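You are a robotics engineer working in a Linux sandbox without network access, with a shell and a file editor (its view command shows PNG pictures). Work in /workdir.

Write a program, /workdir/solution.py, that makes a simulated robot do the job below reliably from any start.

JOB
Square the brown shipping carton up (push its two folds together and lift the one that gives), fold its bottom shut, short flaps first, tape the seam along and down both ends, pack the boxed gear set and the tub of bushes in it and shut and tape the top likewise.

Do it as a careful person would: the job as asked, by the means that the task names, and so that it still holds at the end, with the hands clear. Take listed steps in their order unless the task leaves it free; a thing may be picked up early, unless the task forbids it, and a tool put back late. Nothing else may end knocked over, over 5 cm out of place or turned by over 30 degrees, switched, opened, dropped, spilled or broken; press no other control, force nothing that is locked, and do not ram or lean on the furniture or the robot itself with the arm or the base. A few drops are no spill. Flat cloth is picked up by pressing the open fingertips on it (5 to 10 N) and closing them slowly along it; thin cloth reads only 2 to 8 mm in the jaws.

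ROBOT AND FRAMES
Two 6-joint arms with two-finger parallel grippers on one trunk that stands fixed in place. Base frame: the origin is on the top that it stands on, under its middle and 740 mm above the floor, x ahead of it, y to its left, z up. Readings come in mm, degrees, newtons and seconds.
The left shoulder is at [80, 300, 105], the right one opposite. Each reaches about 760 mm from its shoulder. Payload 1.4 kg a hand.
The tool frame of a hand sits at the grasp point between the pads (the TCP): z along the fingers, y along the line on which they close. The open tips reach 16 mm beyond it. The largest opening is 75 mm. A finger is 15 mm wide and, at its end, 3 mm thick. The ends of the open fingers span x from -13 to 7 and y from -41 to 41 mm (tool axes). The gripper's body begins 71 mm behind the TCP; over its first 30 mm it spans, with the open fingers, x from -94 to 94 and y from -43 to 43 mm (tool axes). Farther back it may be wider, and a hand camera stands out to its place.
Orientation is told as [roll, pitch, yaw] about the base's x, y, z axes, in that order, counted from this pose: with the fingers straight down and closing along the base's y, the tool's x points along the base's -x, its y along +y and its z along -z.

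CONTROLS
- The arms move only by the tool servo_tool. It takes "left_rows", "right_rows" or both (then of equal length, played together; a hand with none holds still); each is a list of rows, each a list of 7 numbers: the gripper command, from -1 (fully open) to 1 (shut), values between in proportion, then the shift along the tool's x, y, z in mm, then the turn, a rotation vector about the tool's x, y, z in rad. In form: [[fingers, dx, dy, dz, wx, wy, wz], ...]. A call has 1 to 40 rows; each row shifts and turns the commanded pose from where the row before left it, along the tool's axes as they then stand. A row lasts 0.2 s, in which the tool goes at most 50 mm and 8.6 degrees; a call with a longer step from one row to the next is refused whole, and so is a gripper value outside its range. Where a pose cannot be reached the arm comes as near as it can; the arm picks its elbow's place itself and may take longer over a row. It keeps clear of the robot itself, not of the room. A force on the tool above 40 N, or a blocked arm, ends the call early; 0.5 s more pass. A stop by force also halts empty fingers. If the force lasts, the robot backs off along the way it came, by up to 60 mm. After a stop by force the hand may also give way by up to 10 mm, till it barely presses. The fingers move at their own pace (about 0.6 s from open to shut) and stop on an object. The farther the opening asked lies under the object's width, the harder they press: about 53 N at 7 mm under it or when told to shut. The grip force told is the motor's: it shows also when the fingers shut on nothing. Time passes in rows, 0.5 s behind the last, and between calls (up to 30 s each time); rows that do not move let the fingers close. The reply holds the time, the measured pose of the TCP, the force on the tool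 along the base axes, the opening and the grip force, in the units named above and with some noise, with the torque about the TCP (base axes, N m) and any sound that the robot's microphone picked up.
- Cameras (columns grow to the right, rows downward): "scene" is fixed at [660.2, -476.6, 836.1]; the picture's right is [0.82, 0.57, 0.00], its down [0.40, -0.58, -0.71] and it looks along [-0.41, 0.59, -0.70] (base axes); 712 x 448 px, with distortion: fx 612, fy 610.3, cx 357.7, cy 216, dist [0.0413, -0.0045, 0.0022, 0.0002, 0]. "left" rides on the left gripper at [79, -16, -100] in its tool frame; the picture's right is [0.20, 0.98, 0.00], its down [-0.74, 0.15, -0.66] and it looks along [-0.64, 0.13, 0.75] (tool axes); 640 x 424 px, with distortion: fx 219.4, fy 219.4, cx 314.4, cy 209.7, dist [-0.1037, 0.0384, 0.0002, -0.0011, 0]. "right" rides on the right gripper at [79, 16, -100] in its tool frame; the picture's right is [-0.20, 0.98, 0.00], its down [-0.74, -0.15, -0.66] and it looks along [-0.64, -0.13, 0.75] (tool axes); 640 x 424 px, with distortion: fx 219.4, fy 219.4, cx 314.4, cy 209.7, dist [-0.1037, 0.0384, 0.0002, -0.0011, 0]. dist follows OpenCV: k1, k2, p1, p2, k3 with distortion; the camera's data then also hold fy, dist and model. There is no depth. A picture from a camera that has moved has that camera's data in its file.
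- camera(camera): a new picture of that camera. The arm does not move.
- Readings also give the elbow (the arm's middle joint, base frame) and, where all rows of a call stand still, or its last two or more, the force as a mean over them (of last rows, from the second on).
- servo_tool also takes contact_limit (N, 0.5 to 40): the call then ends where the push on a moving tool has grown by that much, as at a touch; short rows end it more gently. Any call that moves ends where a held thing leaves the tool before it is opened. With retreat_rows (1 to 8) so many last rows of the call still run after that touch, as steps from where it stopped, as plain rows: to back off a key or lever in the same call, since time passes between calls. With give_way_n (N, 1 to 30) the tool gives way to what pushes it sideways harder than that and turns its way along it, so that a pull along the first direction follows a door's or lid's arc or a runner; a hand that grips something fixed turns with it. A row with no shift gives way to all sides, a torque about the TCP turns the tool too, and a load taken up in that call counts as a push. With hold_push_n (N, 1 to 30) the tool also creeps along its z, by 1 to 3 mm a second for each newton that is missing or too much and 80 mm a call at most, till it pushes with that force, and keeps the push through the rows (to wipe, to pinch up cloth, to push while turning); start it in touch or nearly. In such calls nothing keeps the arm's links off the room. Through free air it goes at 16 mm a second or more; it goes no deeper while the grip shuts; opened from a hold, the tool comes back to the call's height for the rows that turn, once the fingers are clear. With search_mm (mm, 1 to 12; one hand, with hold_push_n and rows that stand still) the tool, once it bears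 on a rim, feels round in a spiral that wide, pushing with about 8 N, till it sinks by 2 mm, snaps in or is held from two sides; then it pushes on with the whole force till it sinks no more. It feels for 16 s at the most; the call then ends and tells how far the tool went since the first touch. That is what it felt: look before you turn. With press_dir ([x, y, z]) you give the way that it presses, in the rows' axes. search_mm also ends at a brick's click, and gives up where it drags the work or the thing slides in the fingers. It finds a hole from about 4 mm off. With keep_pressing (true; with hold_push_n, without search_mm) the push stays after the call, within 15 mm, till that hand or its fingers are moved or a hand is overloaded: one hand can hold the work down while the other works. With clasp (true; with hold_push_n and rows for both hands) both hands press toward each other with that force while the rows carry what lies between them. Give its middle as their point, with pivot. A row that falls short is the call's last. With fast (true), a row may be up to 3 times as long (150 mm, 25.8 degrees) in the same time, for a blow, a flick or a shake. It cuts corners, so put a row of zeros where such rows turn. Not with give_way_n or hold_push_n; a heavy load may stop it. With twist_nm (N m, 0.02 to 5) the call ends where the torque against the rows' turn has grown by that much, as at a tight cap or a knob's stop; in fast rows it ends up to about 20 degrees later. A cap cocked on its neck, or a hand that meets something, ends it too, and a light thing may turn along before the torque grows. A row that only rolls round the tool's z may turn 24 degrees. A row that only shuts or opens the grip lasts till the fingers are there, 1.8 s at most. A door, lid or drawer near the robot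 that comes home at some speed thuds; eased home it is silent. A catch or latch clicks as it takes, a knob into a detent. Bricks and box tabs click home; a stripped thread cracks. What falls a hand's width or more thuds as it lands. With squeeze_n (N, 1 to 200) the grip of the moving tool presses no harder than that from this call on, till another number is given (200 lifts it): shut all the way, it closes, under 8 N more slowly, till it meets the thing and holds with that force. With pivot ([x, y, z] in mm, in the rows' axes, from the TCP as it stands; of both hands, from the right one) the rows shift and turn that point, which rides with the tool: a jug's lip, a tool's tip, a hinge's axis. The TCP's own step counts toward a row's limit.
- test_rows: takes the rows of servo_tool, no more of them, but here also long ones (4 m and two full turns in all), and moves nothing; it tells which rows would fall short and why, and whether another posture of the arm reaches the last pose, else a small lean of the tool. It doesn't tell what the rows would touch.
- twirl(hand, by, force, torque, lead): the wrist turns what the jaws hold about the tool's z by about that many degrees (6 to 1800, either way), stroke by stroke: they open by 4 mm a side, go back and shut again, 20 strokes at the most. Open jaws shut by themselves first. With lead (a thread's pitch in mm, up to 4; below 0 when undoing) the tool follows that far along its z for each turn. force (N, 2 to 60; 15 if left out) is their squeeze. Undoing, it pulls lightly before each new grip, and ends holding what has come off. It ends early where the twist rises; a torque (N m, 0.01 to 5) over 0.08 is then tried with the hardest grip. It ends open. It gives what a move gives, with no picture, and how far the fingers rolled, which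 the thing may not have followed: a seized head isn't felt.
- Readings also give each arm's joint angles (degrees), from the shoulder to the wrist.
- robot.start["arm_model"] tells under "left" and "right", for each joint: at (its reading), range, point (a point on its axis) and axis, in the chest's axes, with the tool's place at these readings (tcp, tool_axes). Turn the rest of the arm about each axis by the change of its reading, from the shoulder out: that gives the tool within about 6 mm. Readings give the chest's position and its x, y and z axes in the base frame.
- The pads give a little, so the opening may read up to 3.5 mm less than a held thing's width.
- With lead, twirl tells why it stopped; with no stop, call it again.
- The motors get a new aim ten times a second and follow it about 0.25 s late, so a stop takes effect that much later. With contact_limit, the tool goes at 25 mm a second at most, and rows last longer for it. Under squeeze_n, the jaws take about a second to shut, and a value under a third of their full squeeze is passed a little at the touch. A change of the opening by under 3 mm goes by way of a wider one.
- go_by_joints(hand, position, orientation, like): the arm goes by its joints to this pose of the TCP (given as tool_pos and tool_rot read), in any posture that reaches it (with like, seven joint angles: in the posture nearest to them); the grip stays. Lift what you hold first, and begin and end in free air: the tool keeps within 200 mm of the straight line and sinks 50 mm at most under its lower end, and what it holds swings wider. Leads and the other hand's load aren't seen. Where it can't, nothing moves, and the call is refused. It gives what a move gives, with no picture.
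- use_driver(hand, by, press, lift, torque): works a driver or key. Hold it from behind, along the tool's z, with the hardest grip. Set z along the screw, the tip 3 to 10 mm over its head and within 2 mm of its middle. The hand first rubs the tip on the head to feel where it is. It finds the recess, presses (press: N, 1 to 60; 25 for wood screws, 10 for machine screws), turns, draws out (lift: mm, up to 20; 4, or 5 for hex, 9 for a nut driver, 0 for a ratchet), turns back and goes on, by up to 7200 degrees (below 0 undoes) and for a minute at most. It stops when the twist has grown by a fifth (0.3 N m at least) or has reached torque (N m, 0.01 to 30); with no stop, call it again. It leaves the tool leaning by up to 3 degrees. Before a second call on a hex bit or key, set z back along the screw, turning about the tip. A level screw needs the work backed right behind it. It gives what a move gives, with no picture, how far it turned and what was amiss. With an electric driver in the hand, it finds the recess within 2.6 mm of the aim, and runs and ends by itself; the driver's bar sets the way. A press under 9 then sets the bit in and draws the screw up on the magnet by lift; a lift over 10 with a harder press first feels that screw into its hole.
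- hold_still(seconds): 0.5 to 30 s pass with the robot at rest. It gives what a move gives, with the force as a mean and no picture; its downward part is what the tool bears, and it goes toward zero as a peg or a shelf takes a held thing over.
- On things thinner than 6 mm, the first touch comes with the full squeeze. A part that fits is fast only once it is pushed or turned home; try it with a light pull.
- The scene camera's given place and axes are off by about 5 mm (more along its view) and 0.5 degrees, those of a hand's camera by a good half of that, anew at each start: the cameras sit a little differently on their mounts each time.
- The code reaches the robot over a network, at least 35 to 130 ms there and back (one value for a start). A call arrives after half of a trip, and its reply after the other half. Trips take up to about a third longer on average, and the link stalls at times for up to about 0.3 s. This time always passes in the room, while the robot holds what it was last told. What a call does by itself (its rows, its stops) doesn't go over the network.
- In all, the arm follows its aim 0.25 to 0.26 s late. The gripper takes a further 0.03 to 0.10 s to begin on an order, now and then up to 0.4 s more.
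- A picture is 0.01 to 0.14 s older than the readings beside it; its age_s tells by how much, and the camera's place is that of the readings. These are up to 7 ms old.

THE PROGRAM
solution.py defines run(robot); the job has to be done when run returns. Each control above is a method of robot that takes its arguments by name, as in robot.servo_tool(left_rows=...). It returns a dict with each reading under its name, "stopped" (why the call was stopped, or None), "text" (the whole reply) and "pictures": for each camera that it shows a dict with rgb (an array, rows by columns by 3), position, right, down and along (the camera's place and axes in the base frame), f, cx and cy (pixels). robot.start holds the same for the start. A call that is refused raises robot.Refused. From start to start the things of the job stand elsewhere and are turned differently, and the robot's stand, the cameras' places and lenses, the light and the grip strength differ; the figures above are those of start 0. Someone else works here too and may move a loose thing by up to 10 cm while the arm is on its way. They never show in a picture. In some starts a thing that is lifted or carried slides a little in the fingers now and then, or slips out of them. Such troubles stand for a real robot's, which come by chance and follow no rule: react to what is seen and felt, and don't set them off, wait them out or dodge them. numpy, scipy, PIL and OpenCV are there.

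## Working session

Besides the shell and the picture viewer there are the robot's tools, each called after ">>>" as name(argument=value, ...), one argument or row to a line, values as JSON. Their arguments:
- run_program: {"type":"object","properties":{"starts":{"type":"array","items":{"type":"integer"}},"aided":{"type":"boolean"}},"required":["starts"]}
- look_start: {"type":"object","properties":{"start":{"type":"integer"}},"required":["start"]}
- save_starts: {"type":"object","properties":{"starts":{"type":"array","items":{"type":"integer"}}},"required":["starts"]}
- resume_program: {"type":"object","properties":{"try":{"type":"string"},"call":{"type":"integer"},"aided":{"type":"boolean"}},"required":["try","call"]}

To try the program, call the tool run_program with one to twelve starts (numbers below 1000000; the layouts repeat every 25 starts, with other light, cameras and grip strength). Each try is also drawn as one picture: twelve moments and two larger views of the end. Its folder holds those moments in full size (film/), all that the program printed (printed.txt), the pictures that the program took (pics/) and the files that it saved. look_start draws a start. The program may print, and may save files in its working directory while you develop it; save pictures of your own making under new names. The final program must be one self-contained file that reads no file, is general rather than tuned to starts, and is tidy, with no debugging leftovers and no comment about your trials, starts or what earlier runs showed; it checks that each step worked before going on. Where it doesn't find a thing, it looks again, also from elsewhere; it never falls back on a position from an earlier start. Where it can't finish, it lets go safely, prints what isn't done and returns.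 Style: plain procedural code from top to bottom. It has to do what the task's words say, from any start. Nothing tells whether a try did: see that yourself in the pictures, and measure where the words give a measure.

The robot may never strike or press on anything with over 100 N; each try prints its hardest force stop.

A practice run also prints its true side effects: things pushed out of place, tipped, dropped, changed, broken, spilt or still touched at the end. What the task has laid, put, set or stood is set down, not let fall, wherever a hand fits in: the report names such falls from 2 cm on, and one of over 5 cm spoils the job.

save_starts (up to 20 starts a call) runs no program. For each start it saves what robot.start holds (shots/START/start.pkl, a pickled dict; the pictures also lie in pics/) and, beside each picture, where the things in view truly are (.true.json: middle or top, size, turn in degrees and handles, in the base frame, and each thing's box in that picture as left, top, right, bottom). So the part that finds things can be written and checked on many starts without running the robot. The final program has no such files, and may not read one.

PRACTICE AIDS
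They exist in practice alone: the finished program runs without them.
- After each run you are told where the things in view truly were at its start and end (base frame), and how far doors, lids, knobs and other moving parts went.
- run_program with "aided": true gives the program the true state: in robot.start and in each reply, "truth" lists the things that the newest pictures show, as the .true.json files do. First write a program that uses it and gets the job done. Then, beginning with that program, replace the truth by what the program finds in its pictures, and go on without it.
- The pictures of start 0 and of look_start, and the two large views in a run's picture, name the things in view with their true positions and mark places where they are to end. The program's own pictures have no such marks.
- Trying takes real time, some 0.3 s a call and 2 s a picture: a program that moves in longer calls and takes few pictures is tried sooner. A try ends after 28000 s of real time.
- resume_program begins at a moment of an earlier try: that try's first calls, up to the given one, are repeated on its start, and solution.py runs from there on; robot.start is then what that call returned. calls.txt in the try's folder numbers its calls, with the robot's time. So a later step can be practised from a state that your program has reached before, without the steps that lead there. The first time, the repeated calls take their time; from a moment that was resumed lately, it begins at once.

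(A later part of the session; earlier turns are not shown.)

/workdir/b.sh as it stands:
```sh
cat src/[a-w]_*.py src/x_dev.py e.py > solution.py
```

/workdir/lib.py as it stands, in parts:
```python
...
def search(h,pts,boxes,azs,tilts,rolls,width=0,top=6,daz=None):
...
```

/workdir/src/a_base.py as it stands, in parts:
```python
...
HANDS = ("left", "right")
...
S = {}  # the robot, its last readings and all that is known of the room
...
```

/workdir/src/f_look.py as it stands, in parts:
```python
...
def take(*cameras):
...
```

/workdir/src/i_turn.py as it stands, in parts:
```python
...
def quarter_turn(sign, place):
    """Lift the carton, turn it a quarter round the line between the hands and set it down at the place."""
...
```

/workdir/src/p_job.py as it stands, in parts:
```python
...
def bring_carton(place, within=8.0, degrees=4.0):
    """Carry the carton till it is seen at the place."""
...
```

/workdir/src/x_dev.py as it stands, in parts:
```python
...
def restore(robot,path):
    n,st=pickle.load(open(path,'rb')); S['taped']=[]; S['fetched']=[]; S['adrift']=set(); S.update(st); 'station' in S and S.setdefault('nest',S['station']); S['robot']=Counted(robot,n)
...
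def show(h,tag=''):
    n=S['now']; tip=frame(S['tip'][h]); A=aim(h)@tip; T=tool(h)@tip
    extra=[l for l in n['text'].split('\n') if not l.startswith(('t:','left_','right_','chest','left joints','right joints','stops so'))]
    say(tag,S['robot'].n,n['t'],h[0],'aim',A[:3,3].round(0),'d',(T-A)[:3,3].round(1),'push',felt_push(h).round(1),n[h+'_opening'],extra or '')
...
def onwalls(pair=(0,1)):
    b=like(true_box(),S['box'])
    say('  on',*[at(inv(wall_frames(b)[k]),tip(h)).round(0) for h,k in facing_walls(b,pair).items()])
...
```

```bash
cd /workdir && cat src/x_dev.py src/c_move.py
```

```text
import pickle, time, copy, sys, traceback
np.set_printoptions(suppress=True,linewidth=220,precision=1)
LOG=[]; OUT=open('out.txt','w')
def say(*a): print(*a,file=OUT); OUT.flush()
class Counted:
    def __init__(s,robot,n=0): s.r=robot; s.n=n; s.start=robot.start; s.Refused=robot.Refused; s.truth=robot.start.get('truth')
    def __getattr__(s,name):
        def f(**k):
            r=getattr(s.r,name)(**k); s.n+=1; s.truth=r.get('truth',s.truth)
            extra=[l for l in r['text'].split('\n') if not l.startswith(('t:','left_','right_','chest','left joints','right joints','stops so'))]
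            extra=[l for l in extra if not ('rip' in l or 'snap' in l)]
            if extra and name!='camera': say('  !',s.n,str(extra)[:400])
            F=[round(float(np.linalg.norm(r.get(h+'_ft_force',0)))) for h in HANDS]
            if max(F)>25 and name!='camera': say('  F',s.n,F,[f.name for f in traceback.extract_stack() if f.name not in ('send','follow','through','straight','f')][-1])
            return r
        return f
def mark(name):
    pickle.dump((S['robot'].n,{k:v for k,v in S.items() if k not in('robot',)}),open(f'state_{name}.pkl','wb')); say('MARK',name,'call',S['robot'].n,'t',S['now']['t'])
def restore(robot,path):
    n,st=pickle.load(open(path,'rb')); S['taped']=[]; S['fetched']=[]; S['adrift']=set(); S.update(st); 'station' in S and S.setdefault('nest',S['station']); S['robot']=Counted(robot,n)
def snap(*cams,tag=''):
    for c in cams:
        r=S['robot'].camera(camera=c); p=dict(r['pictures'][c])
        LOG.append(dict(cam=c,tag=tag,pic=p,now={k:v for k,v in S['now'].items() if k not in('pictures','text','truth')},truth=r.get('truth'),told=dict(S['told'])))
    return p
def dump(): pickle.dump(LOG,open('log.pkl','wb'))
def truth(): return {t['name'].replace('brown shipping carton','c'):t for t in S['robot'].truth}
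def tell(tag=''):
    T=truth(); s=''
    for n in sorted(T):
        t=T[n]
        if 'now' in t and (abs(t['now'])>1 and 'back wall' not in n): s+=' '+''.join(w[0] for w in n.split()[1:])+'=%.1f'%t['now']
        elif n=='c' or (n=='red tape gun' and t['centre'][2]>32): s+=f" {n[:3]}{[int(x) for x in t['centre']]} y{t.get('yaw')} t{t.get('tilt')}"
    say('   T',tag,s)
def show(h,tag=''):
    n=S['now']; tip=frame(S['tip'][h]); A=aim(h)@tip; T=tool(h)@tip
    extra=[l for l in n['text'].split('\n') if not l.startswith(('t:','left_','right_','chest','left joints','right joints','stops so'))]
    say(tag,S['robot'].n,n['t'],h[0],'aim',A[:3,3].round(0),'d',(T-A)[:3,3].round(1),'push',felt_push(h).round(1),n[h+'_opening'],extra or '')
def cal9():
    for h in HANDS:
        z=np.load(f'/workdir/v/cal9_{h}.npy').reshape(8,6); S['errors'][h]=z[[0,2,3,4,5,6,7,1]]
LIMIT=4000
def watchdog():
    import threading, os, faulthandler
    def bark():
        say('WATCHDOG'); faulthandler.dump_traceback(file=OUT); OUT.flush()
        try: dump()
        finally: os._exit(3)
    t=threading.Timer(LIMIT,bark); t.daemon=True; t.start(); return t
def run(robot):
    dog=watchdog(); t0=time.time()
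    try: trial(robot)
    except Exception: where()
    dump(); dog.cancel(); import resource; u=resource.getrusage(0); say('real',round(time.time()-t0),'cpu',round(u.ru_utime),'MB',u.ru_maxrss//1000)
def ang():
    T=truth(); return [T[n]['now'] for n in ('c left wall','c right wall') if n in T][0]

WALLS=['left','right','front','back']
def true_box(T=None):
    T=T or truth(); names=[f'c {w} wall' for w in WALLS]+[f'c {w} {e} flap' for e in ('bottom','top') for w in WALLS]; names[2]='c'
    old=S.setdefault('tb',dict(a=2.,f=np.zeros(8)))
    for n in names[:2]:
        if n in T: old['a']=T[n]['now']
    if names[3] in T: old['a']=180-T[names[3]]['now']
    for k in range(8):
        if names[4+k] in T: old['f'][k]=T[names[4+k]]['now']
    B=carton_blocks(carton(np.eye(4),old['a'],old['f'])); I=[i for i,n in enumerate(names) if n in T]
    P=np.array([B[i][0][:3,3] for i in I]); Q=np.array([T[names[i]]['centre'] for i in I])
    R=Rotation.align_vectors(Q-Q.mean(0),P-P.mean(0))[0].as_matrix()
    return carton(frame(Q.mean(0)-R@P.mean(0),R),old['a'],old['f'])
def like(b,guess):
    return min([b,spun(b)],key=lambda c:apart(c['T'],guess['T'])[1])
def tell(tag=''):
    b=true_box(); b=like(b,S['box']) if 'box' in S else b
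    e=Rotation.from_matrix(b['T'][:3,:3]).as_euler('xyz',degrees=True)
    say('   T',tag,b['T'][:3,3].round(0),'rpy',e.round(0),'a',round(b['angle'],1),b['flaps'].round(0))
def true_find(guess=None):
    return note_carton(like(true_box(),guess or S['box']))
_through=through
def through(paths,pushes=None,**o):
    n=max(len(p) for p in paths.values()); m=S.get('split')
    if not m or n<=m+2: return _through(paths,pushes,**o)
    for i in range(0,n,m):
        ok=_through({h:p[i:i+m] for h,p in paths.items()},pushes and {h:(p[i:i+m] if np.ndim(p)==2 else p) for h,p in pushes.items()},**o)
        S.get('each',lambda:[show(h,' .') for h in paths])()
        [snap(c) for c in S.get('cams',['scene'])]; tell()
    return ok
def onwalls(pair=(0,1)):
    b=like(true_box(),S['box'])
    say('  on',*[at(inv(wall_frames(b)[k]),tip(h)).round(0) for h,k in facing_walls(b,pair).items()])
def gun(h='left'):
    T=truth(); t=T.get('red tape gun')
    if t:
        G=tool(h)@inv(S['grip']); say('   G centre',at(inv(G),t['centre']).round(0),'handle',at(inv(G),t['handles'][0]).round(0),'torques',(felt_torques(h)*100).round(0))
def others():
    for n,t in truth().items():
        if not n.startswith(('c','blue','boxed','tub','red tape gun')): say('   O',t)
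def true_grip(h='left'):
    t=truth()['red tape gun']; G=tool(h)@inv(S['grip']); c=at(inv(G),t['centre']); d=c-at(inv(G),t['handles'][0])
    R=ry(atan2(-d[2],d[0])); in_hand(h,inv(frame(c-R@[0,0,29],R))@S['grip'])
def log(c):
    n=S['now']; p=dict(n['pictures'][c]); p['png']=cv2.imencode('.png',np.asarray(p.pop('rgb'),np.uint8))[1]
    LOG.append(dict(cam=c,tag=S.get('stage',''),call=S['robot'].n,pic=p,now={k:v for k,v in n.items() if k not in('pictures','text','truth')},truth=n.get('truth'),told=dict(S['told']),
        S=copy.deepcopy({k:S[k] for k in S if k not in ('robot','now','postures','eyes','each')})))
def snap(*cams,tag=''): return take(*cams)


def judge(b,share):
    if b is None: return say('   V none')
    t=like(true_box(),b); 
    say('   V',round(share,2),b['T'][:3,3].round(0),'yaw',round(yaw_of(b['T'])),'a',round(b['angle']),b['flaps'].round(0),'| err',(b['T']-t['T'])[:3,3].round(0),round(apart(b['T'],t['T'])[1],1),round(b['angle']-t['angle'],1),(b['flaps']-t['flaps']).round(0).astype(int))
def steps(robot,first=0,last=99,state=None,tries=3):
    if state is True: pass
    elif state: restore(robot,f'/workdir/runs/{state}/state_{first}.pkl')
    else:
        begin(Counted(robot)); draw_postures()
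        for h in HANDS: anchor(h)
    for k,(name,step) in list(enumerate(STEPS))[first:last]:
        S['stage']=k
        for _ in range(tries):
            if attempt(name,step): break
            if tries>1: attempt("let go", let_go)
        else: return
        mark(k+1)
    if last==99:
        for hand in HANDS: attempt("clear", partial(travel, hand, HOME))
        take('scene'); tell()


def where():
    e=sys.exc_info(); say('EXC',repr(e[1])[:200],' > '.join(f'{f.name}:{f.lineno}' for f in traceback.extract_tb(e[2])[-9:]))


def restore_log(robot,run,k,call):
    restore(robot,f'/workdir/runs/{run}/state_{k}.pkl')
    e=[e for e in pickle.load(open(f'/workdir/runs/{run}/log.pkl','rb')) if e['call']==call][0]
    S.update(e['S']); S['now']={**e['now'],**robot.start}; S['robot'].n=call
    if 'aim' in e['S']: return
    for h in HANDS:
        take_over(h); S['told'][h]=e['told'][h]; S['cmd'][h]=fk(h,e['told'][h]); S['jaws'][h]=opening(h)

# ---------------------------------------------------------------- where the arms truly are

STIFFNESS = np.radians([80.0, 80.0, 80.0, 10.0, 10.0, 10.0])  # N m a degree
DRAG = np.array([0.33, 0.22, 0.27, 0.85, 0.9, 0.8])  # degrees by which a moving joint without load trails
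MID_POSTURE = np.array([0.0, 0.0, 100.0, 70.0, 0.0, 0.0])


def nudge(x):
    """A small change of pose from three shifts (mm) and three turns (degrees)."""
    return frame(x[:3], turn(np.radians(x[3:6])))


def joint_torques(hand, q, force, point=(0, 0, 0), torque=(0, 0, 0)):
    """Torques in the joints from a force (base axes) at a point of the tool."""
    T, p, a = chain(hand, q)
    return ((np.cross(at(T, point) - p, force) / 1000.0 + torque) * a).sum(1)


def weight_torques(hand, q):
    T, p, a = chain(hand, q)
    middles = np.array([p[0], (p[1] + p[2]) / 2, (p[2] + p[3]) / 2, (p[3] + p[4]) / 2 + 40 * a[4], p[4],
                        at(T, [-40, 0, -95])])
    weights = np.triu(np.tile([0.0, 11.8, 9.8, 4.4, 3.4, 6.9], (6, 1)))
    lever = weights @ middles - weights.sum(1)[:, None] * p
    return (lever[:, 0] * a[:, 1] - lever[:, 1] * a[:, 0]) / 1000.0


def error_terms(hand, q, trailing=np.zeros(6)):
    """What the joints' errors grow with: nothing, load, play, the last move's way, and the angle."""
    g = weight_torques(hand, q)
    return np.array([np.ones(6), g, np.tanh(g / 0.03), np.tanh(3 * trailing),
                     sin(q - MID_POSTURE), cos(q - MID_POSTURE) - 1])


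def stand(hand, errors):
    return frame(foot(hand)) @ nudge(errors[6]) @ frame(-foot(hand))


def true_fk(hand, q, terms=None, errors=None):
    errors = S["errors"][hand] if errors is None else errors
    terms = error_terms(hand, q) if terms is None else terms
    return stand(hand, errors) @ fk(hand, q + (terms * errors[:6]).sum(0))


def true_ik(hand, T):
    errors = S["errors"][hand]
    q, spare = ik(hand, inv(stand(hand, errors)) @ T)
    q = q - (error_terms(hand, q) * errors[:6]).sum(0)
    return q, min(spare + 6.0, (q - Q_MIN).min(), (Q_MAX - q).min())


def tool(hand):
    q = joints(hand)
    return true_fk(hand, q, error_terms(hand, q, S["told"][hand] - q))


def aim(hand):
    return true_fk(hand, S["aim"][hand])


def opening(hand):
    return S["now"][hand + "_opening"]


# ---------------------------------------------------------------- moving

def take_over(hand):
    """Go on from the pose that is read, which the robot holds after a stop."""
    S["cmd"][hand] = read_pose(hand)
    S["told"][hand] = joints(hand)
    S["aim"][hand] = joints(hand)
    S["trim"][hand] = np.zeros(6)
    S["way"][hand] = np.zeros(6)
    S["push"][hand] = np.zeros(6)
    S["adrift"].add(hand)


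def drag(hand, q):
    return DRAG + 0.145 * np.abs(weight_torques(hand, q) + lead(hand, q, S["push"][hand]) * STIFFNESS)


def lead(hand, q, push):
    """Degrees by which the command must lead q to bear the load and to give the push."""
    weight, middle = S["load"][hand]
    torques = joint_torques(hand, q, weight * EZ, middle) + joint_torques(hand, q, push[:3], S["tip"][hand], push[3:])
    return torques / STIFFNESS - 0.03 * weight_torques(hand, q)


def send(told, **options):
    """Command lists of joint angles for one hand or both."""
    count = max(len(qs) for qs in told.values())
    last = {h: S["told"][h] for h in told}
    pose = {h: S["cmd"][h] for h in told}
    steps = []
    for k in range(count):
        goal = {h: np.clip(qs[min(k, len(qs) - 1)], Q_MIN + 2.5, Q_MAX - 2.5) for h, qs in told.items()}
        for parts in range(1, 60):
            qs = [{h: last[h] + (goal[h] - last[h]) * (i + 1) / parts for h in told} for i in range(parts)]
            poses = [{h: fk(h, q[h]) for h in told} for q in qs]
            far, angle = np.max([apart(a[h], b[h]) for a, b in zip([pose] + poses, poses) for h in told], axis=0)
            if far < 48 and angle < 8.3:
                break
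        steps += zip(qs, poses)
        last, pose = goal, poses[-1]
    for k in range(0, len(steps), 40):
        rows = {h + "_rows": [] for h in told}
        for q, T in steps[k:k + 40]:
            for h in told:
                D = inv(S["cmd"][h]) @ T[h]
                rows[h + "_rows"].append([1 - S["jaws"][h] / 37.5, *D[:3, 3].tolist(), *turn_vector(D[:3, :3]).tolist()])
                S["cmd"][h], S["told"][h] = T[h], q[h]
        S["now"] = S["robot"].servo_tool(**rows, **options)
        S["heard"] += "".join(line for line in S["now"]["text"].split("\n") if line.startswith("heard"))
        short = re.search(r"out of reach.*?row (\d+)", S["now"]["text"])
        if S["now"]["stopped"] or short:
            for h in told:
                take_over(h)
                if not S["now"]["stopped"]:
                    S["told"][h], S["cmd"][h] = (part[h] for part in steps[k + int(short[1]) - 1])
            raise Trouble("the robot stopped short (%s)" % (S["now"]["stopped"] or "out of reach"))


def follow(paths, pushes=None, **options):
    """Take the hands through lists of joint angles, leading them for friction, load and push."""
    told = {}
    for h, path in paths.items():
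        wanted = np.asarray((pushes or {}).get(h, S["push"][h]), float)
        wanted = np.pad(wanted, [(0, 0)] * (wanted.ndim - 1) + [(0, 6 - wanted.shape[-1])])
        if wanted.ndim == 1:
            wanted = np.linspace(S["push"][h], wanted, len(path) + 1)[1:]
        told[h] = []
        for q, push in zip(path, wanted):
            S["way"][h] = np.clip(S["way"][h] + (q - S["aim"][h]) / 0.3, -1, 1)
            S["aim"][h], S["push"][h] = q, push
            told[h].append(q + drag(h, q) * S["way"][h] + S["trim"][h] + lead(h, q, push))
    send(told, **options)


def through(paths, pushes=None, **options):
    """Take the hands through lists of tool poses."""
    solved = {h: [true_ik(h, T) for T in path] for h, path in paths.items()}
    if min(spare for path in solved.values() for _, spare in path) < -4:
        raise NoWay("a pose is out of reach")
    follow({h: [q for q, _ in path] for h, path in solved.items()}, pushes, **options)


def straight(goals, step=25.0, pushes=None, least=1, **options):
    """Move the tools in straight lines, by so many mm a row."""
    start = {h: aim(h) for h in goals}
    far, angle = np.max([apart(start[h], T) for h, T in goals.items()], axis=0)
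    n = int(max(least, np.ceil(far / step), np.ceil(angle / min(7.0, step / 2))))
    through({h: [between(start[h], T, (i + 1) / n) for i in range(n)] for h, T in goals.items()}, pushes, **options)


def settle(*hands, within=1.5, tries=3):
    """Trim the commands till free hands rest where they are aimed."""
    for _ in range(tries):
        off = [h for h in hands if apart(fk(h, joints(h)) @ frame(S["tip"][h]), fk(h, S["aim"][h]) @ frame(S["tip"][h]))[0] > within]
        if not off:
            return
        for h in off:
            miss = S["aim"][h] - joints(h)
            way = np.where(np.abs(miss) > 0.12, np.sign(miss), S["way"][h])
            S["trim"][h] += np.clip(miss, -3, 3) * np.where(way * S["way"][h] > 0.9, 0.9, 0.3)
            S["way"][h] = way
        follow({h: [S["aim"][h]] for h in off})


def jaws(widths, **options):
    """Open or shut the fingers to these widths."""
    S["jaws"].update(widths)
    send({h: [S["told"][h]] * 2 for h in widths}, **options)


def wait(seconds):
    S["now"] = S["robot"].hold_still(seconds=seconds)


def felt_torques(hand):
    """Torques in the joints from what the hand pushes on, beyond its load and the friction."""
    q = joints(hand)
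    return (S["told"][hand] - q - lead(hand, q, np.zeros(6)) - drag(hand, q) * S["way"][hand]) * STIFFNESS


def felt_push(hand):
    """The force with which the hand's working point pushes."""
    q = joints(hand)
    J = np.column_stack([joint_torques(hand, q, e, S["tip"][hand]) for e in np.eye(3)])
    doubt = drag(hand, q) * STIFFNESS
    A = J / doubt[:, None]
    return np.linalg.solve(A.T @ A + 0.01 * np.eye(3), A.T @ (felt_torques(hand) / doubt))


def begin(robot):
    S.update(robot=robot, now=robot.start, taped=[], fetched=[], heard="", adrift=set())
    for name in ("cmd", "told", "aim", "trim", "way", "push", "jaws", "load", "tip", "errors", "held", "things", "tint", "eyes", "holds"):
        S[name] = {}
    for h in HANDS:
        take_over(h)
        S["jaws"][h], S["load"][h], S["tip"][h] = 75.0, (0.0, np.zeros(3)), np.zeros(3)
        S["errors"][h], S["held"][h], S["holds"][h] = np.zeros((8, 6)), np.zeros((0, 4)), None
    S["errors"]["scene"] = np.zeros(6)


def anchor(hand):
    """Make the robot's commanded pose a known one; close to the other arm that has to wait."""
    T = S["cmd"][hand]
    angles = Rotation.from_matrix(T[:3, :3] @ DOWN).as_euler("xyz", degrees=True)
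    try:
        S["now"] = S["robot"].go_by_joints(hand=hand, position=T[:3, 3].tolist(), orientation=angles.tolist())
        S["adrift"].discard(hand)
    except S["robot"].Refused:
        S["adrift"].add(hand)
```

```bash
cd /workdir && cat > t47.py <<'E'
import glob,re,sys
for d in sorted(sum([glob.glob(f'runs/{r}_start*') for r in sys.argv[1:]],[])):
    try: L=open(d+'/out.txt').read().split('\n')
    except: continue
    m=0; last=None; out=[]
    for i,l in enumerate(L):
        if l.startswith('MARK'): m=int(l.split()[1])
        if l.strip().startswith('V ') and ' a ' in l: last=re.search(r' a (\d+)',l)[1]
        if m==3 and l.startswith('slack'):
            n=lambda s:[int(float(x)) for x in re.findall(r'-?\d+\.?\d*',s)]
            try:
                a,b=n(L[i+1]),n(L[i+2]); t=L[i+3]
                q='Q' if 'easiest right' not in L[i-1] else 'c'
                e=re.search(r'\[(.*)\]',L[i-1 if q=='Q' else i-2])[1].split()
                out.append(f"{q}({','.join(x.rstrip('.') for x in e) if q=='Q' else ''}) {last}>{float(re.search(r' a ([0-9.]+)',t)[1]):.0f} sl{l.split()[1]} L{a[0]},{a[2]}>{b[0]},{b[2]} R{a[3]},{a[5]}>{b[3]},{b[5]}")
            except Exception as e: out.append('?')
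    print(d[5:].replace('_start','_'),' | '.join(out[:2]))
E
ls runs | sed 's/_start.*//' | uniq | tail -12 | tr '\n' ' '; echo; python3 t47.py 084 085 086 087 089
```

```text
077 078 079 080 081 082 083 084 085 086 087 089 
084_26 c() 91>82 sl2.8 L-18,21>-17,22 R16,17>15,19 | Q(-65,58,-80) 80>96 sl7.2 L2,24>-15,3 R10,5>18,-5
084_28 c() 89>88 sl-1.8 L-18,1>-18,2 R18,-4>17,-3 | Q(-65,58,-80) 88>95 sl3.1 L-3,1>-3,-5 R8,-10>6,-7
084_30 Traceback (most recent call last):
  File "/workdir/t47.py", line 8, in <module>
    if l.strip().startswith('V ') and ' a ' in l: last=re.search(r' a (\d+)',l)[1]
                                                       ~~~~~~~~~~~~~~~~~~~~~~~~^^^
TypeError: 'NoneType' object is not subscriptable
```

```bash
cd /workdir && cat src/e_things.py src/h_work.py
```

```text
# ---------------------------------------------------------------- the things of the job

LONG, WIDE, HIGH, CARD, FLAP = 210.0, 150.0, 96.0, 4.0, 75.0
FLAT = 2.0  # the angle between the walls of the flat carton
ON_SIDE = rx(90)
GOODS = {"gear set": (104.0, 54.0, 36.0), "tub": (55.0, 55.0, 38.0)}
ROLLER, ROLLER_RADIUS = np.array([141.0, -49.0, 29.0]), 12.0
HANDLE = np.array([[-152.0, -28.0, 21.0], [-33.0, -6.0, 37.0]])  # without its rounded sides
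GUN_GRIP = frame([-58, -17, 20], pointing(-EZ, EX))
GUN_BALLS = np.array([[141, -49, 16, 14], [141, -49, 42, 14], [115, -25, 14, 16], [115, -25, 44, 16], [90, -15, 29, 30],
                      [58, 8, 29, 37], [33, 33, 29, 37], [8, 8, 29, 37], [33, -17, 29, 37], [-25, -17, 15, 25],
                      [-110, -17, 29, 20], [-140, -17, 29, 20]], float)


def carton(T, angle, flaps=None):
    """A carton's state. Its frame is at its middle, x along the seam and z toward flaps 0 to 3."""
    return {"T": T, "angle": float(angle), "flaps": np.zeros(8) if flaps is None else np.array(flaps, float)}


def wall_frames(box):
    """The middles of the walls' inner faces (short, short, long, long), each with y pointing inward."""
    T, a = box["T"], box["angle"]
    across = WIDE / 2 * np.array([cos(a), sin(a), 0])
    return [T @ frame(-LONG / 2 * EX, rz(a - 180)), T @ frame(LONG / 2 * EX, rz(a)),
            T @ frame(-across), T @ frame(across, rz(180))]


def flap_frame(box, k, angle=None):
    """A flap's frame on its crease: z toward its free edge, y toward its inner side."""
    upright = frame(R=np.eye(3) if k < 4 else ry(180))
    crease = HIGH / 2 - (CARD if k % 4 < 2 else 0)
    return wall_frames(box)[k % 4] @ upright @ frame(crease * EZ, rx(-(box["flaps"][k] if angle is None else angle)))


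def carton_blocks(box):
    """Four walls and eight flaps."""
    halves = [WIDE / 2, WIDE / 2, LONG / 2, LONG / 2]
    tops = [HIGH / 2 - CARD] * 2 + [HIGH / 2] * 2
    walls = [block(W, [-w, -CARD, -h], [w, 0, h]) for W, w, h in zip(wall_frames(box), halves, tops)]
    return walls + [block(flap_frame(box, k), [3 - halves[k % 4], -CARD, 0], [halves[k % 4] - 3, 0, FLAP])
                    for k in range(8)]


def lying(fold, angle):
    """The carton on its side; fold is a frame on the table at the fold that stays down."""
    return carton(fold @ frame([(LONG + WIDE * cos(angle)) / 2, 0, CARD + WIDE / 2 * sin(angle)], ON_SIDE), angle)


def moved(box, T):
    return carton(T, box["angle"], box["flaps"])


def spun(box):
    """The same carton, told in a frame that is turned half round its z."""
    return carton(box["T"] @ frame(R=rz(180)), box["angle"], box["flaps"][[1, 0, 3, 2, 5, 4, 7, 6]])


def upended(box):
    """The same carton, told in a frame that is turned half round its x."""
    return carton(box["T"] @ frame(R=rx(180)), 180 - box["angle"], box["flaps"][[4, 5, 7, 6, 0, 1, 3, 2]])


def yaw_of(T):
    return atan2(T[1, 0], T[0, 0])


def spot(x, y, yaw, z=0.0):
    return frame([x, y, z], rz(yaw))


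def note_carton(box):
    S["box"], S["things"]["carton"] = box, carton_blocks(box)
    return box


# ---------------------------------------------------------------- squaring the carton

HOME = np.array([0.0, -5.0, 95.0, 65.0, 0.0, 0.0])
NO_PUSH = np.zeros(3)


def tip(hand):
    return at(tool(hand), S["tip"][hand])


def shifted(T, by):
    return frame(by) @ T


def use_fingertips(widths):
    for h in widths:
        S["tip"][h] = TIP
    if any(abs(S["jaws"][h] - w) > 0.5 for h, w in widths.items()):
        jaws(widths, squeeze_n=200)


def low_fold(box):
    """The frame on the table at the fold that stays down."""
    corner = at(box["T"], [-(LONG + WIDE * cos(box["angle"])) / 2, -WIDE / 2 * sin(box["angle"]), 0])
    return spot(corner[0], corner[1], yaw_of(box["T"]))


def drag_flat(goal, hands):
    """Press the carton flat and slide it to a place under the spread fingertips of one hand, or more exactly under both."""
    middle, angle = low_fold(S["box"]) @ frame((LONG + WIDE) / 2 * EX), max(S["box"]["angle"], FLAT)
    if hands == 2:
        side = np.sign(goal[1, 0])
        presses = {h: tip_at([105 * side * SIDE[h], 0, 10], lean(90 + 90 * side * SIDE[h], 18, -90 * SIDE[h])) for h in HANDS}
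    else:
        options = [(h, spot(x, 0, yaw) @ tip_at([0, 0, 11], lean(0, 8, 180))) for h in HANDS for x in (0, -40) for yaw in range(0, 360, 30)]
        hand, press = max(options, key=lambda o: min(grip_ease(o[0], T @ o[1]) + 0.05 * ik(o[0], T @ o[1])[1] for T in (middle, goal)))
        make_room(hand, middle @ press)
        make_room(hand, goal @ press)
        presses = {hand: press}

    def over(T, up=0.0, a=FLAT):
        raised = WIDE * np.array([cos(a) - 1, 0, sin(a) - sin(FLAT)])
        return {h: T @ shifted(press, up * EZ + raised * (0.5 if press[0, 3] < -80 else 1)) for h, press in presses.items()}

    use_fingertips({h: 75.0 if hands == 1 else 0.0 for h in presses})
    for h, T in over(middle, 30, angle).items():
        travel(h, T, margin=16)
    settle(*presses)
    straight(over(middle), 6)
    down = {h: -(7.5 - 1.5 * hands) * EZ for h in presses}
    straight(over(middle), pushes=down, least=3)
    through({h: [T @ press for T in glide(middle, goal, 8)] for h, press in presses.items()},
            {h: down[h] + 1.8 * unit((over(goal)[h] - over(middle)[h])[:3, 3]) for h in presses})
    for _ in range(2):
        misses = {h: (at(T, TIP) - tip(h)) * [1, 1, 0] for h, T in over(goal).items()}
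        say('drag', misses)  #D
        if max(np.linalg.norm(miss) for miss in misses.values()) > 3:
            straight({h: shifted(aim(h), miss) for h, miss in misses.items()}, 4)
    straight(over(goal), pushes=down, least=2)
    straight(over(goal, 3), pushes={h: NO_PUSH for h in presses}, least=2)
    straight(over(goal, 40, angle), 12)
    note_carton(lying(low_fold(flat_at(goal)), angle))


def lifting(fold, point, tilt, skew=0.0):
    """The pose of the hand at the fold that gives."""
    s = np.sign(fold[1, 0])
    return tip_at(point, lean(yaw_of(fold) + 180 - s * skew, tilt, -90 * s))


def stopping(fold, point, tilt):
    """The pose of the hand at the fold that stays down."""
    return tip_at(point, lean(yaw_of(fold), tilt, 90 * np.sign(fold[1, 0])))


def plant(stop, fold):
    """Press the fingertips on the table behind the low fold; gives their place."""
    straight({stop: stopping(fold, at(fold, [-9, 0, 3]), 30)}, 6)
    straight({stop: stopping(fold, at(fold, [-7, 0, 0]), 30)}, 3, {stop: 2 * fold[:3, 0] - 6 * EZ}, least=3)
    return at(fold, [-7, 0, tip(stop)[2] + 1])


def part_walls(fold, rest, lifter):
    """Push the folds of the flat carton together and lift the one that gives; False if the walls stay together."""
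    stop, along = OTHER[lifter], fold[:3, 0]
    travel(lifter, lifting(fold, at(fold, [382, 0, 35]), 15, -24))
    straight({lifter: lifting(fold, at(fold, [378, 0, 3]), 15, -24)}, 6)
    straight({lifter: lifting(fold, at(fold, [375, 0, 1]), 15, -24)}, 3, {lifter: -along - 2 * EZ}, least=2)
    straight({lifter: lifting(fold, at(fold, [349, 0, 1]), 15, -4)}, 4)
    straight({lifter: aim(lifter), stop: stopping(fold, rest, 30)}, 4, {lifter: -6 * along, stop: 6 * along - 7 * EZ}, least=3)
    corner = tip(stop) * [1, 1, 0] + 2 * EZ
    span = np.linalg.norm((tip(lifter) - corner)[:2])
    along = unit((tip(lifter) - corner) * [1, 1, 0])

    def squeeze(rise, force, bevel, tilt, step):
        slope = along * cos(rise) + EZ * sin(rise)
        straight({lifter: lifting(fold, corner + (span - 3) * slope, bevel - rise), stop: stopping(fold, rest, tilt)}, step,
                 {lifter: -force * slope, stop: max(6, 0.7 * force) * along - 7 * EZ}, least=3)
        return span - np.linalg.norm(tip(lifter) - tip(stop))

    squeeze(8, 6, 15, 30, 10)
    squeeze(14, 7, 8, 34, 10)
    # The walls part when the fingertips bear right on the creases, so they are rolled over the folds.
    for force, bevel, tilt in ((12, 3, 42), (16, 3, 46), (19, 3, 48), (20, 3, 41), (21, 3, 32), (23, 3, 24), (24, 3, 48), (25, 3, 40),
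                               (25, 9, 30), (27, 18, 46), (28, 12, 38), (28, 6, 24), (28, 0, 42), (29, 3, 50), (29, 3, 30)):
        closer = squeeze(14, force, bevel, tilt, 4)
        say('squeeze', force, bevel, tilt, round(closer, 1), *[(np.round(S["now"][h + "_ft_force"]), felt_push(h).round()) for h in (lifter, stop)])  #D
        if closer > 12:
            break
    slipped = closer > 2.6 * force
    squeeze(14, 9, bevel, tilt, 4)
    if closer > 12 and not slipped:
        return True
    if not slipped:
        squeeze(0, 6, 15, 30, 8)
    straight({lifter: shifted(aim(lifter), 30 * along + 5 * EZ), stop: shifted(aim(stop), 20 * EZ - 12 * along)},
             8, {h: NO_PUSH for h in HANDS})
    return False


def square_up():
    """Push the folds together and lift the one that gives, till the walls stand."""
    fold, start = low_fold(S["box"]), S["box"]["angle"]
    along = fold[:3, 0]
    lifter = "left" if along[1] > 0 else "right"
    stop = OTHER[lifter]
    # The hands work a little beyond the walls' middle, where the lifting one is clear of its own shoulder.
    inward = frame(SIDE[lifter] * np.clip(215 - at(fold, [LONG + WIDE, 0, 0])[0], 0, 28) * EY)
    fold = fold @ inv(inward)

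    def raising(angle, off=0.0):
        point = at(fold, [LONG + WIDE * cos(angle) + 9 + off, 0, CARD + WIDE * sin(angle) - 12])
        return max((lifting(fold, point, tilt) for tilt in range(-5, 10)), key=lambda T: min(true_ik(lifter, T)[1], 0))

    def push(angle):
        return -np.interp(angle, [10, 45], [12, 5]) * unit((LONG + WIDE * cos(angle)) * along + WIDE * sin(angle) * EZ)

    use_fingertips({lifter: 0, stop: 0})
    travel(stop, stopping(fold, at(fold, [-20, 0, 35]), 30), margin=16)
    rest = plant(stop, fold)
    if start > 10:
        travel(lifter, raising(start, 25), margin=16)
    elif part_walls(fold, rest, lifter):
        start = 40
    else:
        return
    fold = spot(*(tip(stop) + 4 * along)[:2], yaw_of(fold))
    note_carton(lying(fold @ inward, 61))
    angles = np.linspace(start, 106, int((106 - start) / 3) + 1)
    straight({lifter: raising(start), stop: stopping(fold, rest, 44)}, 5, {lifter: push(start), stop: 5 * along - 6 * EZ}, least=4)
    through({lifter: [raising(a) for a in angles]}, {lifter: [push(a) for a in angles]})
    # Both hands slide the carton away from the shoulder that its walls will lean toward.
    slide = max(-SIDE[lifter] * fold[1, 3] - 95, 0) * along
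    straight({stop: stopping(fold, rest + 9 * EZ - 3 * along, 50)}, 4, {stop: 4 * along}, least=3)
    fold = shifted(fold, slide)
    straight({lifter: raising(106), stop: shifted(aim(stop), slide)}, 6, {stop: 4.5 * along, lifter: 0.7 * push(106)})
    show(stop); show(lifter); tell()  #D
    wait(8)
    through({lifter: [raising(a) for a in range(106, 48, -6)], stop: [aim(stop)] * 7}, {h: NO_PUSH for h in HANDS})
    straight({lifter: shifted(aim(lifter), 30 * along + 15 * EZ), stop: shifted(aim(stop), -15 * along)}, 10)
    tell()  #D
    box, share = fit_carton(take("scene", *HANDS), lying(fold @ inward, 61), 60)
    judge(box, share)  #D
    if share > 0.5:
        fold = low_fold(box) @ inv(inward)
    note_carton(lying(fold @ inward, 61))
    overbend(fold, inward, lifter)


def overbend(fold, inward, hand):
    """Lean the walls well past upright and hold them there, since the creases spring back."""
    along, stop = fold[:3, 0], OTHER[hand]
    use_fingertips({hand: 36})

    def straddling(angle, off=0.0):
        top = 2 * CARD + WIDE * sin(angle)
        wall = (CARD + (top - 19 - CARD) * cos(angle)) / sin(angle)
        point = at(fold, [LONG + wall - 15.3 + 0.7 * off, 0, top - 9.5 + 0.7 * off])
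        return tip_at(point, lean(yaw_of(fold) + 180, 32, -90 * SIDE[hand]))

    def push(angle, spring):
        steep = np.interp(angle, [60, 100, 135], [38, 70, 88])
        return max(4.0, spring / sin(angle - steep)) * -(along * cos(steep) + EZ * sin(steep))

    def rising(angles):
        through({hand: [straddling(a) for a in angles]}, {hand: [push(a, (a - 55) / 16) for a in angles]})

    straight({stop: stopping(fold, plant(stop, fold), 48)}, 8, {stop: 3 * along - 6 * EZ})
    straight({hand: straddling(61, 30)}, 15)
    straight({hand: straddling(61)}, 6)
    rising(np.linspace(61, 103, 14))
    show(hand); tell()  #D
    straight({stop: shifted(aim(stop), 12 * EZ - 15 * along)}, 8, {stop: NO_PUSH})
    note_carton(lying(fold @ inward, 103))
    travel(stop, HOME, margin=12)
    tell()  #D
    rising(np.linspace(103, 138, 12)[1:])
    wait(16)
    show(hand); tell()  #D
    back = np.linspace(138, 82, 15)[1:]
    through({hand: [straddling(a) for a in back]}, {hand: [push(max(a, 110), (a - 82) / 12) for a in back]})
    show(hand); tell()  #D
    straight({hand: straddling(82, 30)}, 6, {hand: NO_PUSH})
    note_carton(lying(fold @ inward, 85))
```

```bash
cd /workdir && sed -i "s/re.search(r' a (\\\\d+)',l)/re.search(r' a (-?\\\\d+)',l)/" t47.py && python3 t47.py 084 085 086 087 089 | awk 'NF>2'
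```

```text
084_26 c() 91>82 sl2.8 L-18,21>-17,22 R16,17>15,19 | Q(-65,58,-80) 80>96 sl7.2 L2,24>-15,3 R10,5>18,-5
084_28 c() 89>88 sl-1.8 L-18,1>-18,2 R18,-4>17,-3 | Q(-65,58,-80) 88>95 sl3.1 L-3,1>-3,-5 R8,-10>6,-7
084_37 c() 86>85 sl2.2 L19,-4>21,1 R-12,-6>-11,-3 | Q(-65,58,-80) 85>87 sl8.8 L4,-2>1,-9 R0,-10>2,-8
084_42 c() 92>77 sl1.6 L-20,0>-18,0 R16,1>14,1 | Q(-65,50,-80) 79>103 sl3.9 L3,11>14,-11 R11,-8>14,-9
084_46 c() 92>87 sl-0.7 L-18,6>-18,4 R15,7>13,5 | Q(-65,58,-80) 87>97 sl2.1 L0,4>-2,-3 R8,-3>15,-9
084_47 c() 90>87 sl1.8 L20,2>22,5 R-16,0>-15,0 | Q(-65,50,-80) 87>67 sl8.2 L1,1>-49,0 R-4,-5>-9,-5
087_25 c() 91>81 sl2.2 L-20,0>-20,-1 R17,4>15,4 | Q(-70,57,-60) 82>99 sl4.5 L0,2>7,-1 R12,-10>13,-9
087_27 c() 88>91 sl0.8 L-16,13>-17,11 R19,18>20,16 | Q(-70,57,-60) 93>93 sl3.9 L-3,12>-5,-3 R0,8>12,-6
087_29 c() 90>62 sl2.5 L18,-3>19,-3 R-19,-3>-50,-2 | Q(-70,53,-80) 71>84 sl6.8 L7,-2>-4,-6 R-6,-4>-7,-7
087_30 c() 93>88 sl1.9 L19,13>20,11 R-21,21>-21,19 | Q(-70,53,-60) 90>83 sl1.9 L4,17>10,-2 R-11,16>-29,-8
087_32 c() 88>86 sl1.1 L-17,23>-17,23 R19,17>19,20 | Q(-60,57,-60) 86>91 sl3.1 L-1,25>-20,0 R9,7>16,0
087_33 c() 86>85 sl3.0 L-16,4>-16,4 R19,7>18,7 | Q(-70,57,-60) 85>98 sl6.2 L-2,2>1,-7 R9,-8>8,-8
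087_40 c() 88>101 sl5.5 L20,5>22,6 R-14,2>-16,4 | Q(-70,57,-60) 94>88 sl5.6 L2,7>3,-9 R-6,1>-5,-7
087_42 c() 91>90 sl1.9 L-20,1>-20,0 R20,4>18,5 | Q(-70,57,-60) 90>96 sl3.5 L-2,1>1,-4 R9,-5>11,-6
087_47 c() 90>90 sl0.8 L18,-2>15,3 R-17,-5>-15,-4 | Q(-60,53,-80) 89>67 sl6.8 L3,3>-58,-1 R-5,-3>-8,-4
087_48 c() 91>87 sl2.6 L19,-2>21,-2 R-19,-2>-17,-1 | Q(-60,57,-60) 86>88 sl7.5 L6,-2>-2,-9 R-1,-3>-4,-3
089_30 c() 92>91 sl0.8 L20,13>21,11 R-19,21>-21,19 | Q(-70,57,-60) 93>85 sl2.1 L5,15>10,-5 R-10,16>-29,-9
089_31 c() 92>83 sl-0.6 L19,-10>21,-10 R-19,-13>-18,-11 | Q(-60,57,-80) 83>74 sl7.6 L7,-11>-40,1 R-4,-14>1,-3
089_32 c() 88>86 sl1.5 L-17,23>-16,23 R18,18>18,20 | Q(-60,57,-60) 86>90 sl2.8 L-3,21>-22,-5 R8,4>16,-1
089_34 c() 91>81 sl0.8 L-18,5>-17,7 R19,5>19,5 | Q(-70,57,-60) 82>100 sl6.2 L1,7>1,-3 R10,-6>10,-7
089_35 c() 92>88 sl2.7 L-18,8>-18,7 R17,8>16,7 | Q(-70,57,-60) 88>93 sl4.6 L0,4>0,-4 R3,-4>5,-5
089_36 c() 90>83 sl-0.2 L-18,22>-17,22 R19,17>19,19 | Q(-70,57,-60) 82>92 sl2.4 L0,19>-19,-6 R12,5>18,-4
089_37 c() 87>94 sl3.8 L19,-5>21,-1 R-16,-10>-15,-6 | Q(-70,57,-60) 95>83 sl8.3 L0,-3>-2,-13 R-5,-13>-4,-9
089_38 c() 92>91 sl3.5 L-15,6>-15,6 R20,3>19,4 | Q(-70,57,-60) 91>91 sl5.6 L-3,4>-2,-4 R5,-7>3,-3
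089_39 c() 92>81 sl3.4 L-13,3>-12,4 R16,3>16,4 | Q(-70,57,-60) 81>95 sl6.8 L4,7>3,0 R8,-8>5,-4
089_42 c() 92>80 sl1.0 L-19,2>-19,0 R17,5>16,5 | Q(-70,57,-60) 81>97 sl3.8 L0,5>2,0 R10,-7>12,-9
089_47 c() 90>94 sl2.6 L22,0>21,3 R-17,-2>-17,-1 | Q(-60,57,-60) 93>77 sl9.0 L0,3>-29,-8 R-3,-5>-7,-7
089_48 c() 91>79 sl3.5 L16,-2>17,-3 R-20,-1>-19,-2 | Q(-60,62,-60) 75>88 sl10.5 L6,-1>0,-7 R0,0>0,-2
```

```bash
cd /workdir && cat src/j_fold.py && grep -n "def touching" -A14 src/*.py | cut -d- -f3- && grep -n "def lean(" -A16 src/*.py | cut -d- -f3-
```

```text
# ---------------------------------------------------------------- folding flaps

SETTING = 15  # seconds that a crease takes to set; it then springs back by two fifths


def bent(box, flaps, angle):
    angles = box["flaps"].copy()
    angles[list(flaps)] = angle
    return carton(box["T"], box["angle"], angles)


def flaps_on_top(pair):
    """For each hand, the upper flap of that one of these two walls which is on its side."""
    return {h: k + 4 * (S["box"]["T"][2, 2] < 0) for h, k in facing_walls(S["box"], pair).items()}


def plan_folds(flaps, end, choices, fade=0.0):
    """For each hand, a function that gives its pose and its push at an angle of its flap."""
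    box, reach = S["box"], 54.0
    angles = np.linspace(0, end, 4)
    shapes = [carton_blocks(bent(box, flaps.values(), a)) for a in angles]

    def pressing(hand, choice, angle, off=0.0):
        (skew, tilt, roll), k = choice, flaps[hand]
        F, inward = flap_frame(box, k, angle), flap_frame(box, k, 0)[:3, 1]
        azimuth = atan2(inward[1], inward[0]) + SIDE[hand] * skew * (1 - fade * angle / end)
        R = lean(azimuth, max(tilt - 0.22 * max(angle - 20, 0), 28), -SIDE[hand] * roll)
        torque = np.interp(angle - box["flaps"][k], [0, 25, 90], [0, 1.1, 1.4]) * (WIDE if k % 4 < 2 else LONG)
        return touching(at(F, [0, -CARD - off, reach]), R, F[:3, 1]), torque / reach * F[:3, 1]

    plans, busy = {}, [h for h in HANDS if h not in flaps]
    mates = [body(h, S["aim"][h])[0] for h in busy] * len(angles)
    for h in flaps:
        best = easiest(h, choices, lambda c: [pressing(h, c, a, 16 * (a == 0))[0] for a in angles], shapes, mates=mates, enough=24)
        plans[h] = partial(pressing, h, best)
        mates = [body(h, true_ik(h, plans[h](a)[0])[0], 0.0)[0] for a in angles]
    return plans


def meet_flaps(plans, angle=0.0):
    use_fingertips({h: 0.0 for h in plans})
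    for h, plan in plans.items():
        travel(h, plan(angle, 20)[0], margin=14)
    settle(*plans, within=3.0)
    straight({h: plan(angle)[0] for h, plan in plans.items()}, 8)


def bend_flaps(plans, start, end, step=5.0, down=0.0, brace=None):
    """Push the flaps from one angle to another, and at last so many newtons down; False if one of them does not give.

    A bracing hand stays where it is and pushes back.
    """
    angles = np.linspace(start, end, int(abs(end - start) / step) + 2)[1:]
    more = np.linspace(0, down * EZ, len(angles))
    paths = {h: [plan(a)[0] for a in angles] for h, plan in plans.items()}
    pushes = {h: [plan(a)[1] for a in angles] - more for h, plan in plans.items()}
    if brace:
        paths[brace] = [aim(brace)] * len(angles)
        pushes[brace] = S["push"][brace][2] * EZ - pushes[OTHER[brace]] * [0.5, 0.5, 0]
    through(paths, pushes)
    lags = [(at(aim(h), TIP) - tip(h)) @ unit(pushes[h][-1] - 0.01 * EZ) for h in plans]
    say('bend', end, np.round(lags)); tell()  #D
    return sum(lags) < 8 + 5 * len(lags)


def leave_flaps(plans, start, rest):
    angles = np.linspace(start, rest, int((start - rest) / 10) + 2)
    through({h: [plan(a)[0] for a in angles] + [plan(rest, off)[0] for off in (12, 25)] for h, plan in plans.items()},
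            {h: [f * S["push"][h][:3] for f in np.r_[np.linspace(1, 0, len(angles)) ** 2, 0, 0]] for h in plans})


def fold_short(end):
    """Fold both short flaps in, far past level and long enough for the creases to set."""
    flaps = flaps_on_top((0, 1))
    start = np.clip(S["box"]["flaps"][list(flaps.values())].min(), 0, 80)
    plans = plan_folds(flaps, end, leans((0, 15, -15, 30, 45, -30), (60, 52, 45), (180, 150, -150)), 0.65)
    meet_flaps(plans, start)
    bend_flaps(plans, start, end)
    wait(SETTING)
    leave_flaps(plans, end, 72)
    note_carton(bent(S["box"], flaps.values(), 0.6 * end))


def trap_short_flaps():
    """Hold both short flaps down with the left hand till the right hand has turned its long flap over them.

    Short flaps that stand a little open would jam the long ones. The right hand
    bears on the flap's rim, since a push on its face would slide the carton away.
    """
    seam, k = seam_frame(S["box"]), flaps_on_top((2, 3))["right"]
    F, spread = flap_frame(S["box"], k, 0), lean(yaw_of(seam) - 90, 20, 180)

    def on_rim(skew, angle, off=0.0):
        R = lean(atan2(F[1, 1], F[0, 1]) - skew, np.interp(angle, [30, 85], [74, 54]), 90)
        point = at(F @ frame(R=rx(-angle)), [0, -CARD, FLAP]) + 22 * R[:, 2] + (off + 8) * EZ
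        inward, down = (np.interp(angle, [0, 6, 22, 50], forces) for forces in ([0, 1, 2.5, 0.5], [0, 10, 10, 7]))
        return tip_at(point, R), inward * F[:3, 1] - down * EZ

    toppling = partial(on_rim, easiest("right", (15, 22, 29, 36, 8), lambda skew: [on_rim(skew, a, 20 * (a == 0))[0] for a in (0, 30, 60, 86)],
                                       [None] * 4, enough=12))
    above, start = reaching("left", tip_at(at(seam, [0, 24, 95]), spread)), max(S["box"]["flaps"][k], 0)
    use_fingertips({"left": 75.0})
    make_room("left", above)
    travel("left", above, margin=12)
    straight({"left": tip_at(at(seam, [0, 22, 32]), spread)}, 10)
    settle("left")
    straight({"left": tip_at(at(seam, [0, 22, -12]), spread)}, 5, {"left": -3 * EZ})
    meet_flaps({"right": toppling}, start)
    gives = bend_flaps({"right": toppling}, start, 46, 2.0)
    straight({"left": above}, 12, {"left": NO_PUSH})
    if not gives:
        return leave_flaps({"right": toppling}, 40, 0)
    bend_flaps({"right": toppling}, 46, 86, 3.0)
    wait(SETTING)
    leave_flaps({"right": toppling}, 86, 50)
    note_carton(bent(bent(S["box"], flaps_on_top((0, 1)).values(), 87), [k], 50))


def fold_long():
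    """Fold both long flaps over the short ones: together if they stand alike, or else the lower one first."""
    flaps = flaps_on_top((2, 3))
    starts = {h: np.clip(S["box"]["flaps"][k], 0, 60) for h, k in flaps.items()}
    first, second = sorted(HANDS, key=starts.get, reverse=True)
    choices = leans((0, 15, 30, 45, 60, -15), (60, 52, 68), (60, 90, 30, 180, 135))
    held, brace, half = {}, None, starts[second] + 30
    if starts[first] > starts[second] + 25:
        held, brace = plan_folds({first: flaps[first]}, 92, choices), first
        meet_flaps(held, starts[first])
        bend_flaps(held, starts[first], 92, down=7.0)
        note_carton(bent(S["box"], [flaps[first]], 90))
    plans = plan_folds({h: k for h, k in flaps.items() if h != brace}, 92, choices)
    meet_flaps(plans, starts[second])
    if not bend_flaps(plans, starts[second], half + 10, brace=brace):
        leave_flaps(plans, half, starts[second])
        return leave_flaps(held, 92, 45) if held else None
    bend_flaps(plans, half + 10, 92, brace=brace)
    wait(SETTING)
    leave_flaps({**held, **plans}, 92, 45)
    note_carton(bent(bent(S["box"], flaps.values(), 52), flaps_on_top((0, 1)).values(), 90))
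src/d_plan.py:144:def touching(point, R, way):
    """The pose in which the fingertips, moving that way, just meet a face at the point."""
    corners = np.array([[x, y, 16.0] for x in (-12, 7) for y in (-3, 3)]) - TIP
    corners = corners @ R.T
    share = np.exp((corners @ way - (corners @ way).max()) / 1.5)
    return tip_at(point - share @ corners / share.sum(), R)


def easiest(hand, choices, path, shapes, width=0.0, mates=None, enough=20.0, least=-1e3):
    """The first choice whose path(choice) suits the arm well among the shapes at each pose, or else the best."""
    best = (-np.inf, None)
    for choice in choices:
        poses = path(choice)
        score = min(2.0 * ik(hand, T)[1] for T in poses)
        for T, near, mate in zip(poses, shapes, mates or [None] * len(poses)):
src/d_plan.py:121:def lean(azimuth, tilt, roll):
    """Tool axes: the fingers tilt from straight down toward an azimuth; without roll the camera is on top."""
    return rz(azimuth) @ ry(-tilt) @ rz(180 + roll) @ DOWN


def tip_at(point, R):
    return frame(point, R) @ frame(-TIP)


def ease(hand, T, shapes, width=0.0, mate=None, ignore=None):
    """How well a pose at work suits an arm: the least of its clearances, in mm."""
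    q, spare = true_ik(hand, T)
    balls, _ = body(hand, q, width)
    others = POLE + [b for name, thing in S["things"].items() if name not in ("carton", ignore) for b in thing]
    gaps = [2.0 * spare - 8, block_gaps(balls[:FIXED], others).min(), (balls[8:FIXED, 2] - balls[8:FIXED, 3]).min() + 8,
            min(own_gap(balls), ball_gap(balls[:FIXED], balls[FIXED:] * [1, -1, 1, 1])) - 4]
    if shapes:
```

```bash
cd /workdir && cat > e.py <<'E'
def trial(robot):
    restore(robot,'/workdir/runs/089_start47/state_3.pkl')
    bring_carton(S['stand'],22,5)
    S['split']=3; S['cams']=['scene']
    S['each']=lambda:([show(h,' .') for h in HANDS])
    global tell
    t0=tell
    def tell(tag=''): t0(); onwalls()
    axis=S['box']['T'][:3,2]
    quarter_turn(-np.sign(axis[0]),S['stand'])
    S['split']=0
    take('scene'); tell()
E
sh b.sh
```

```text
(no output)
```

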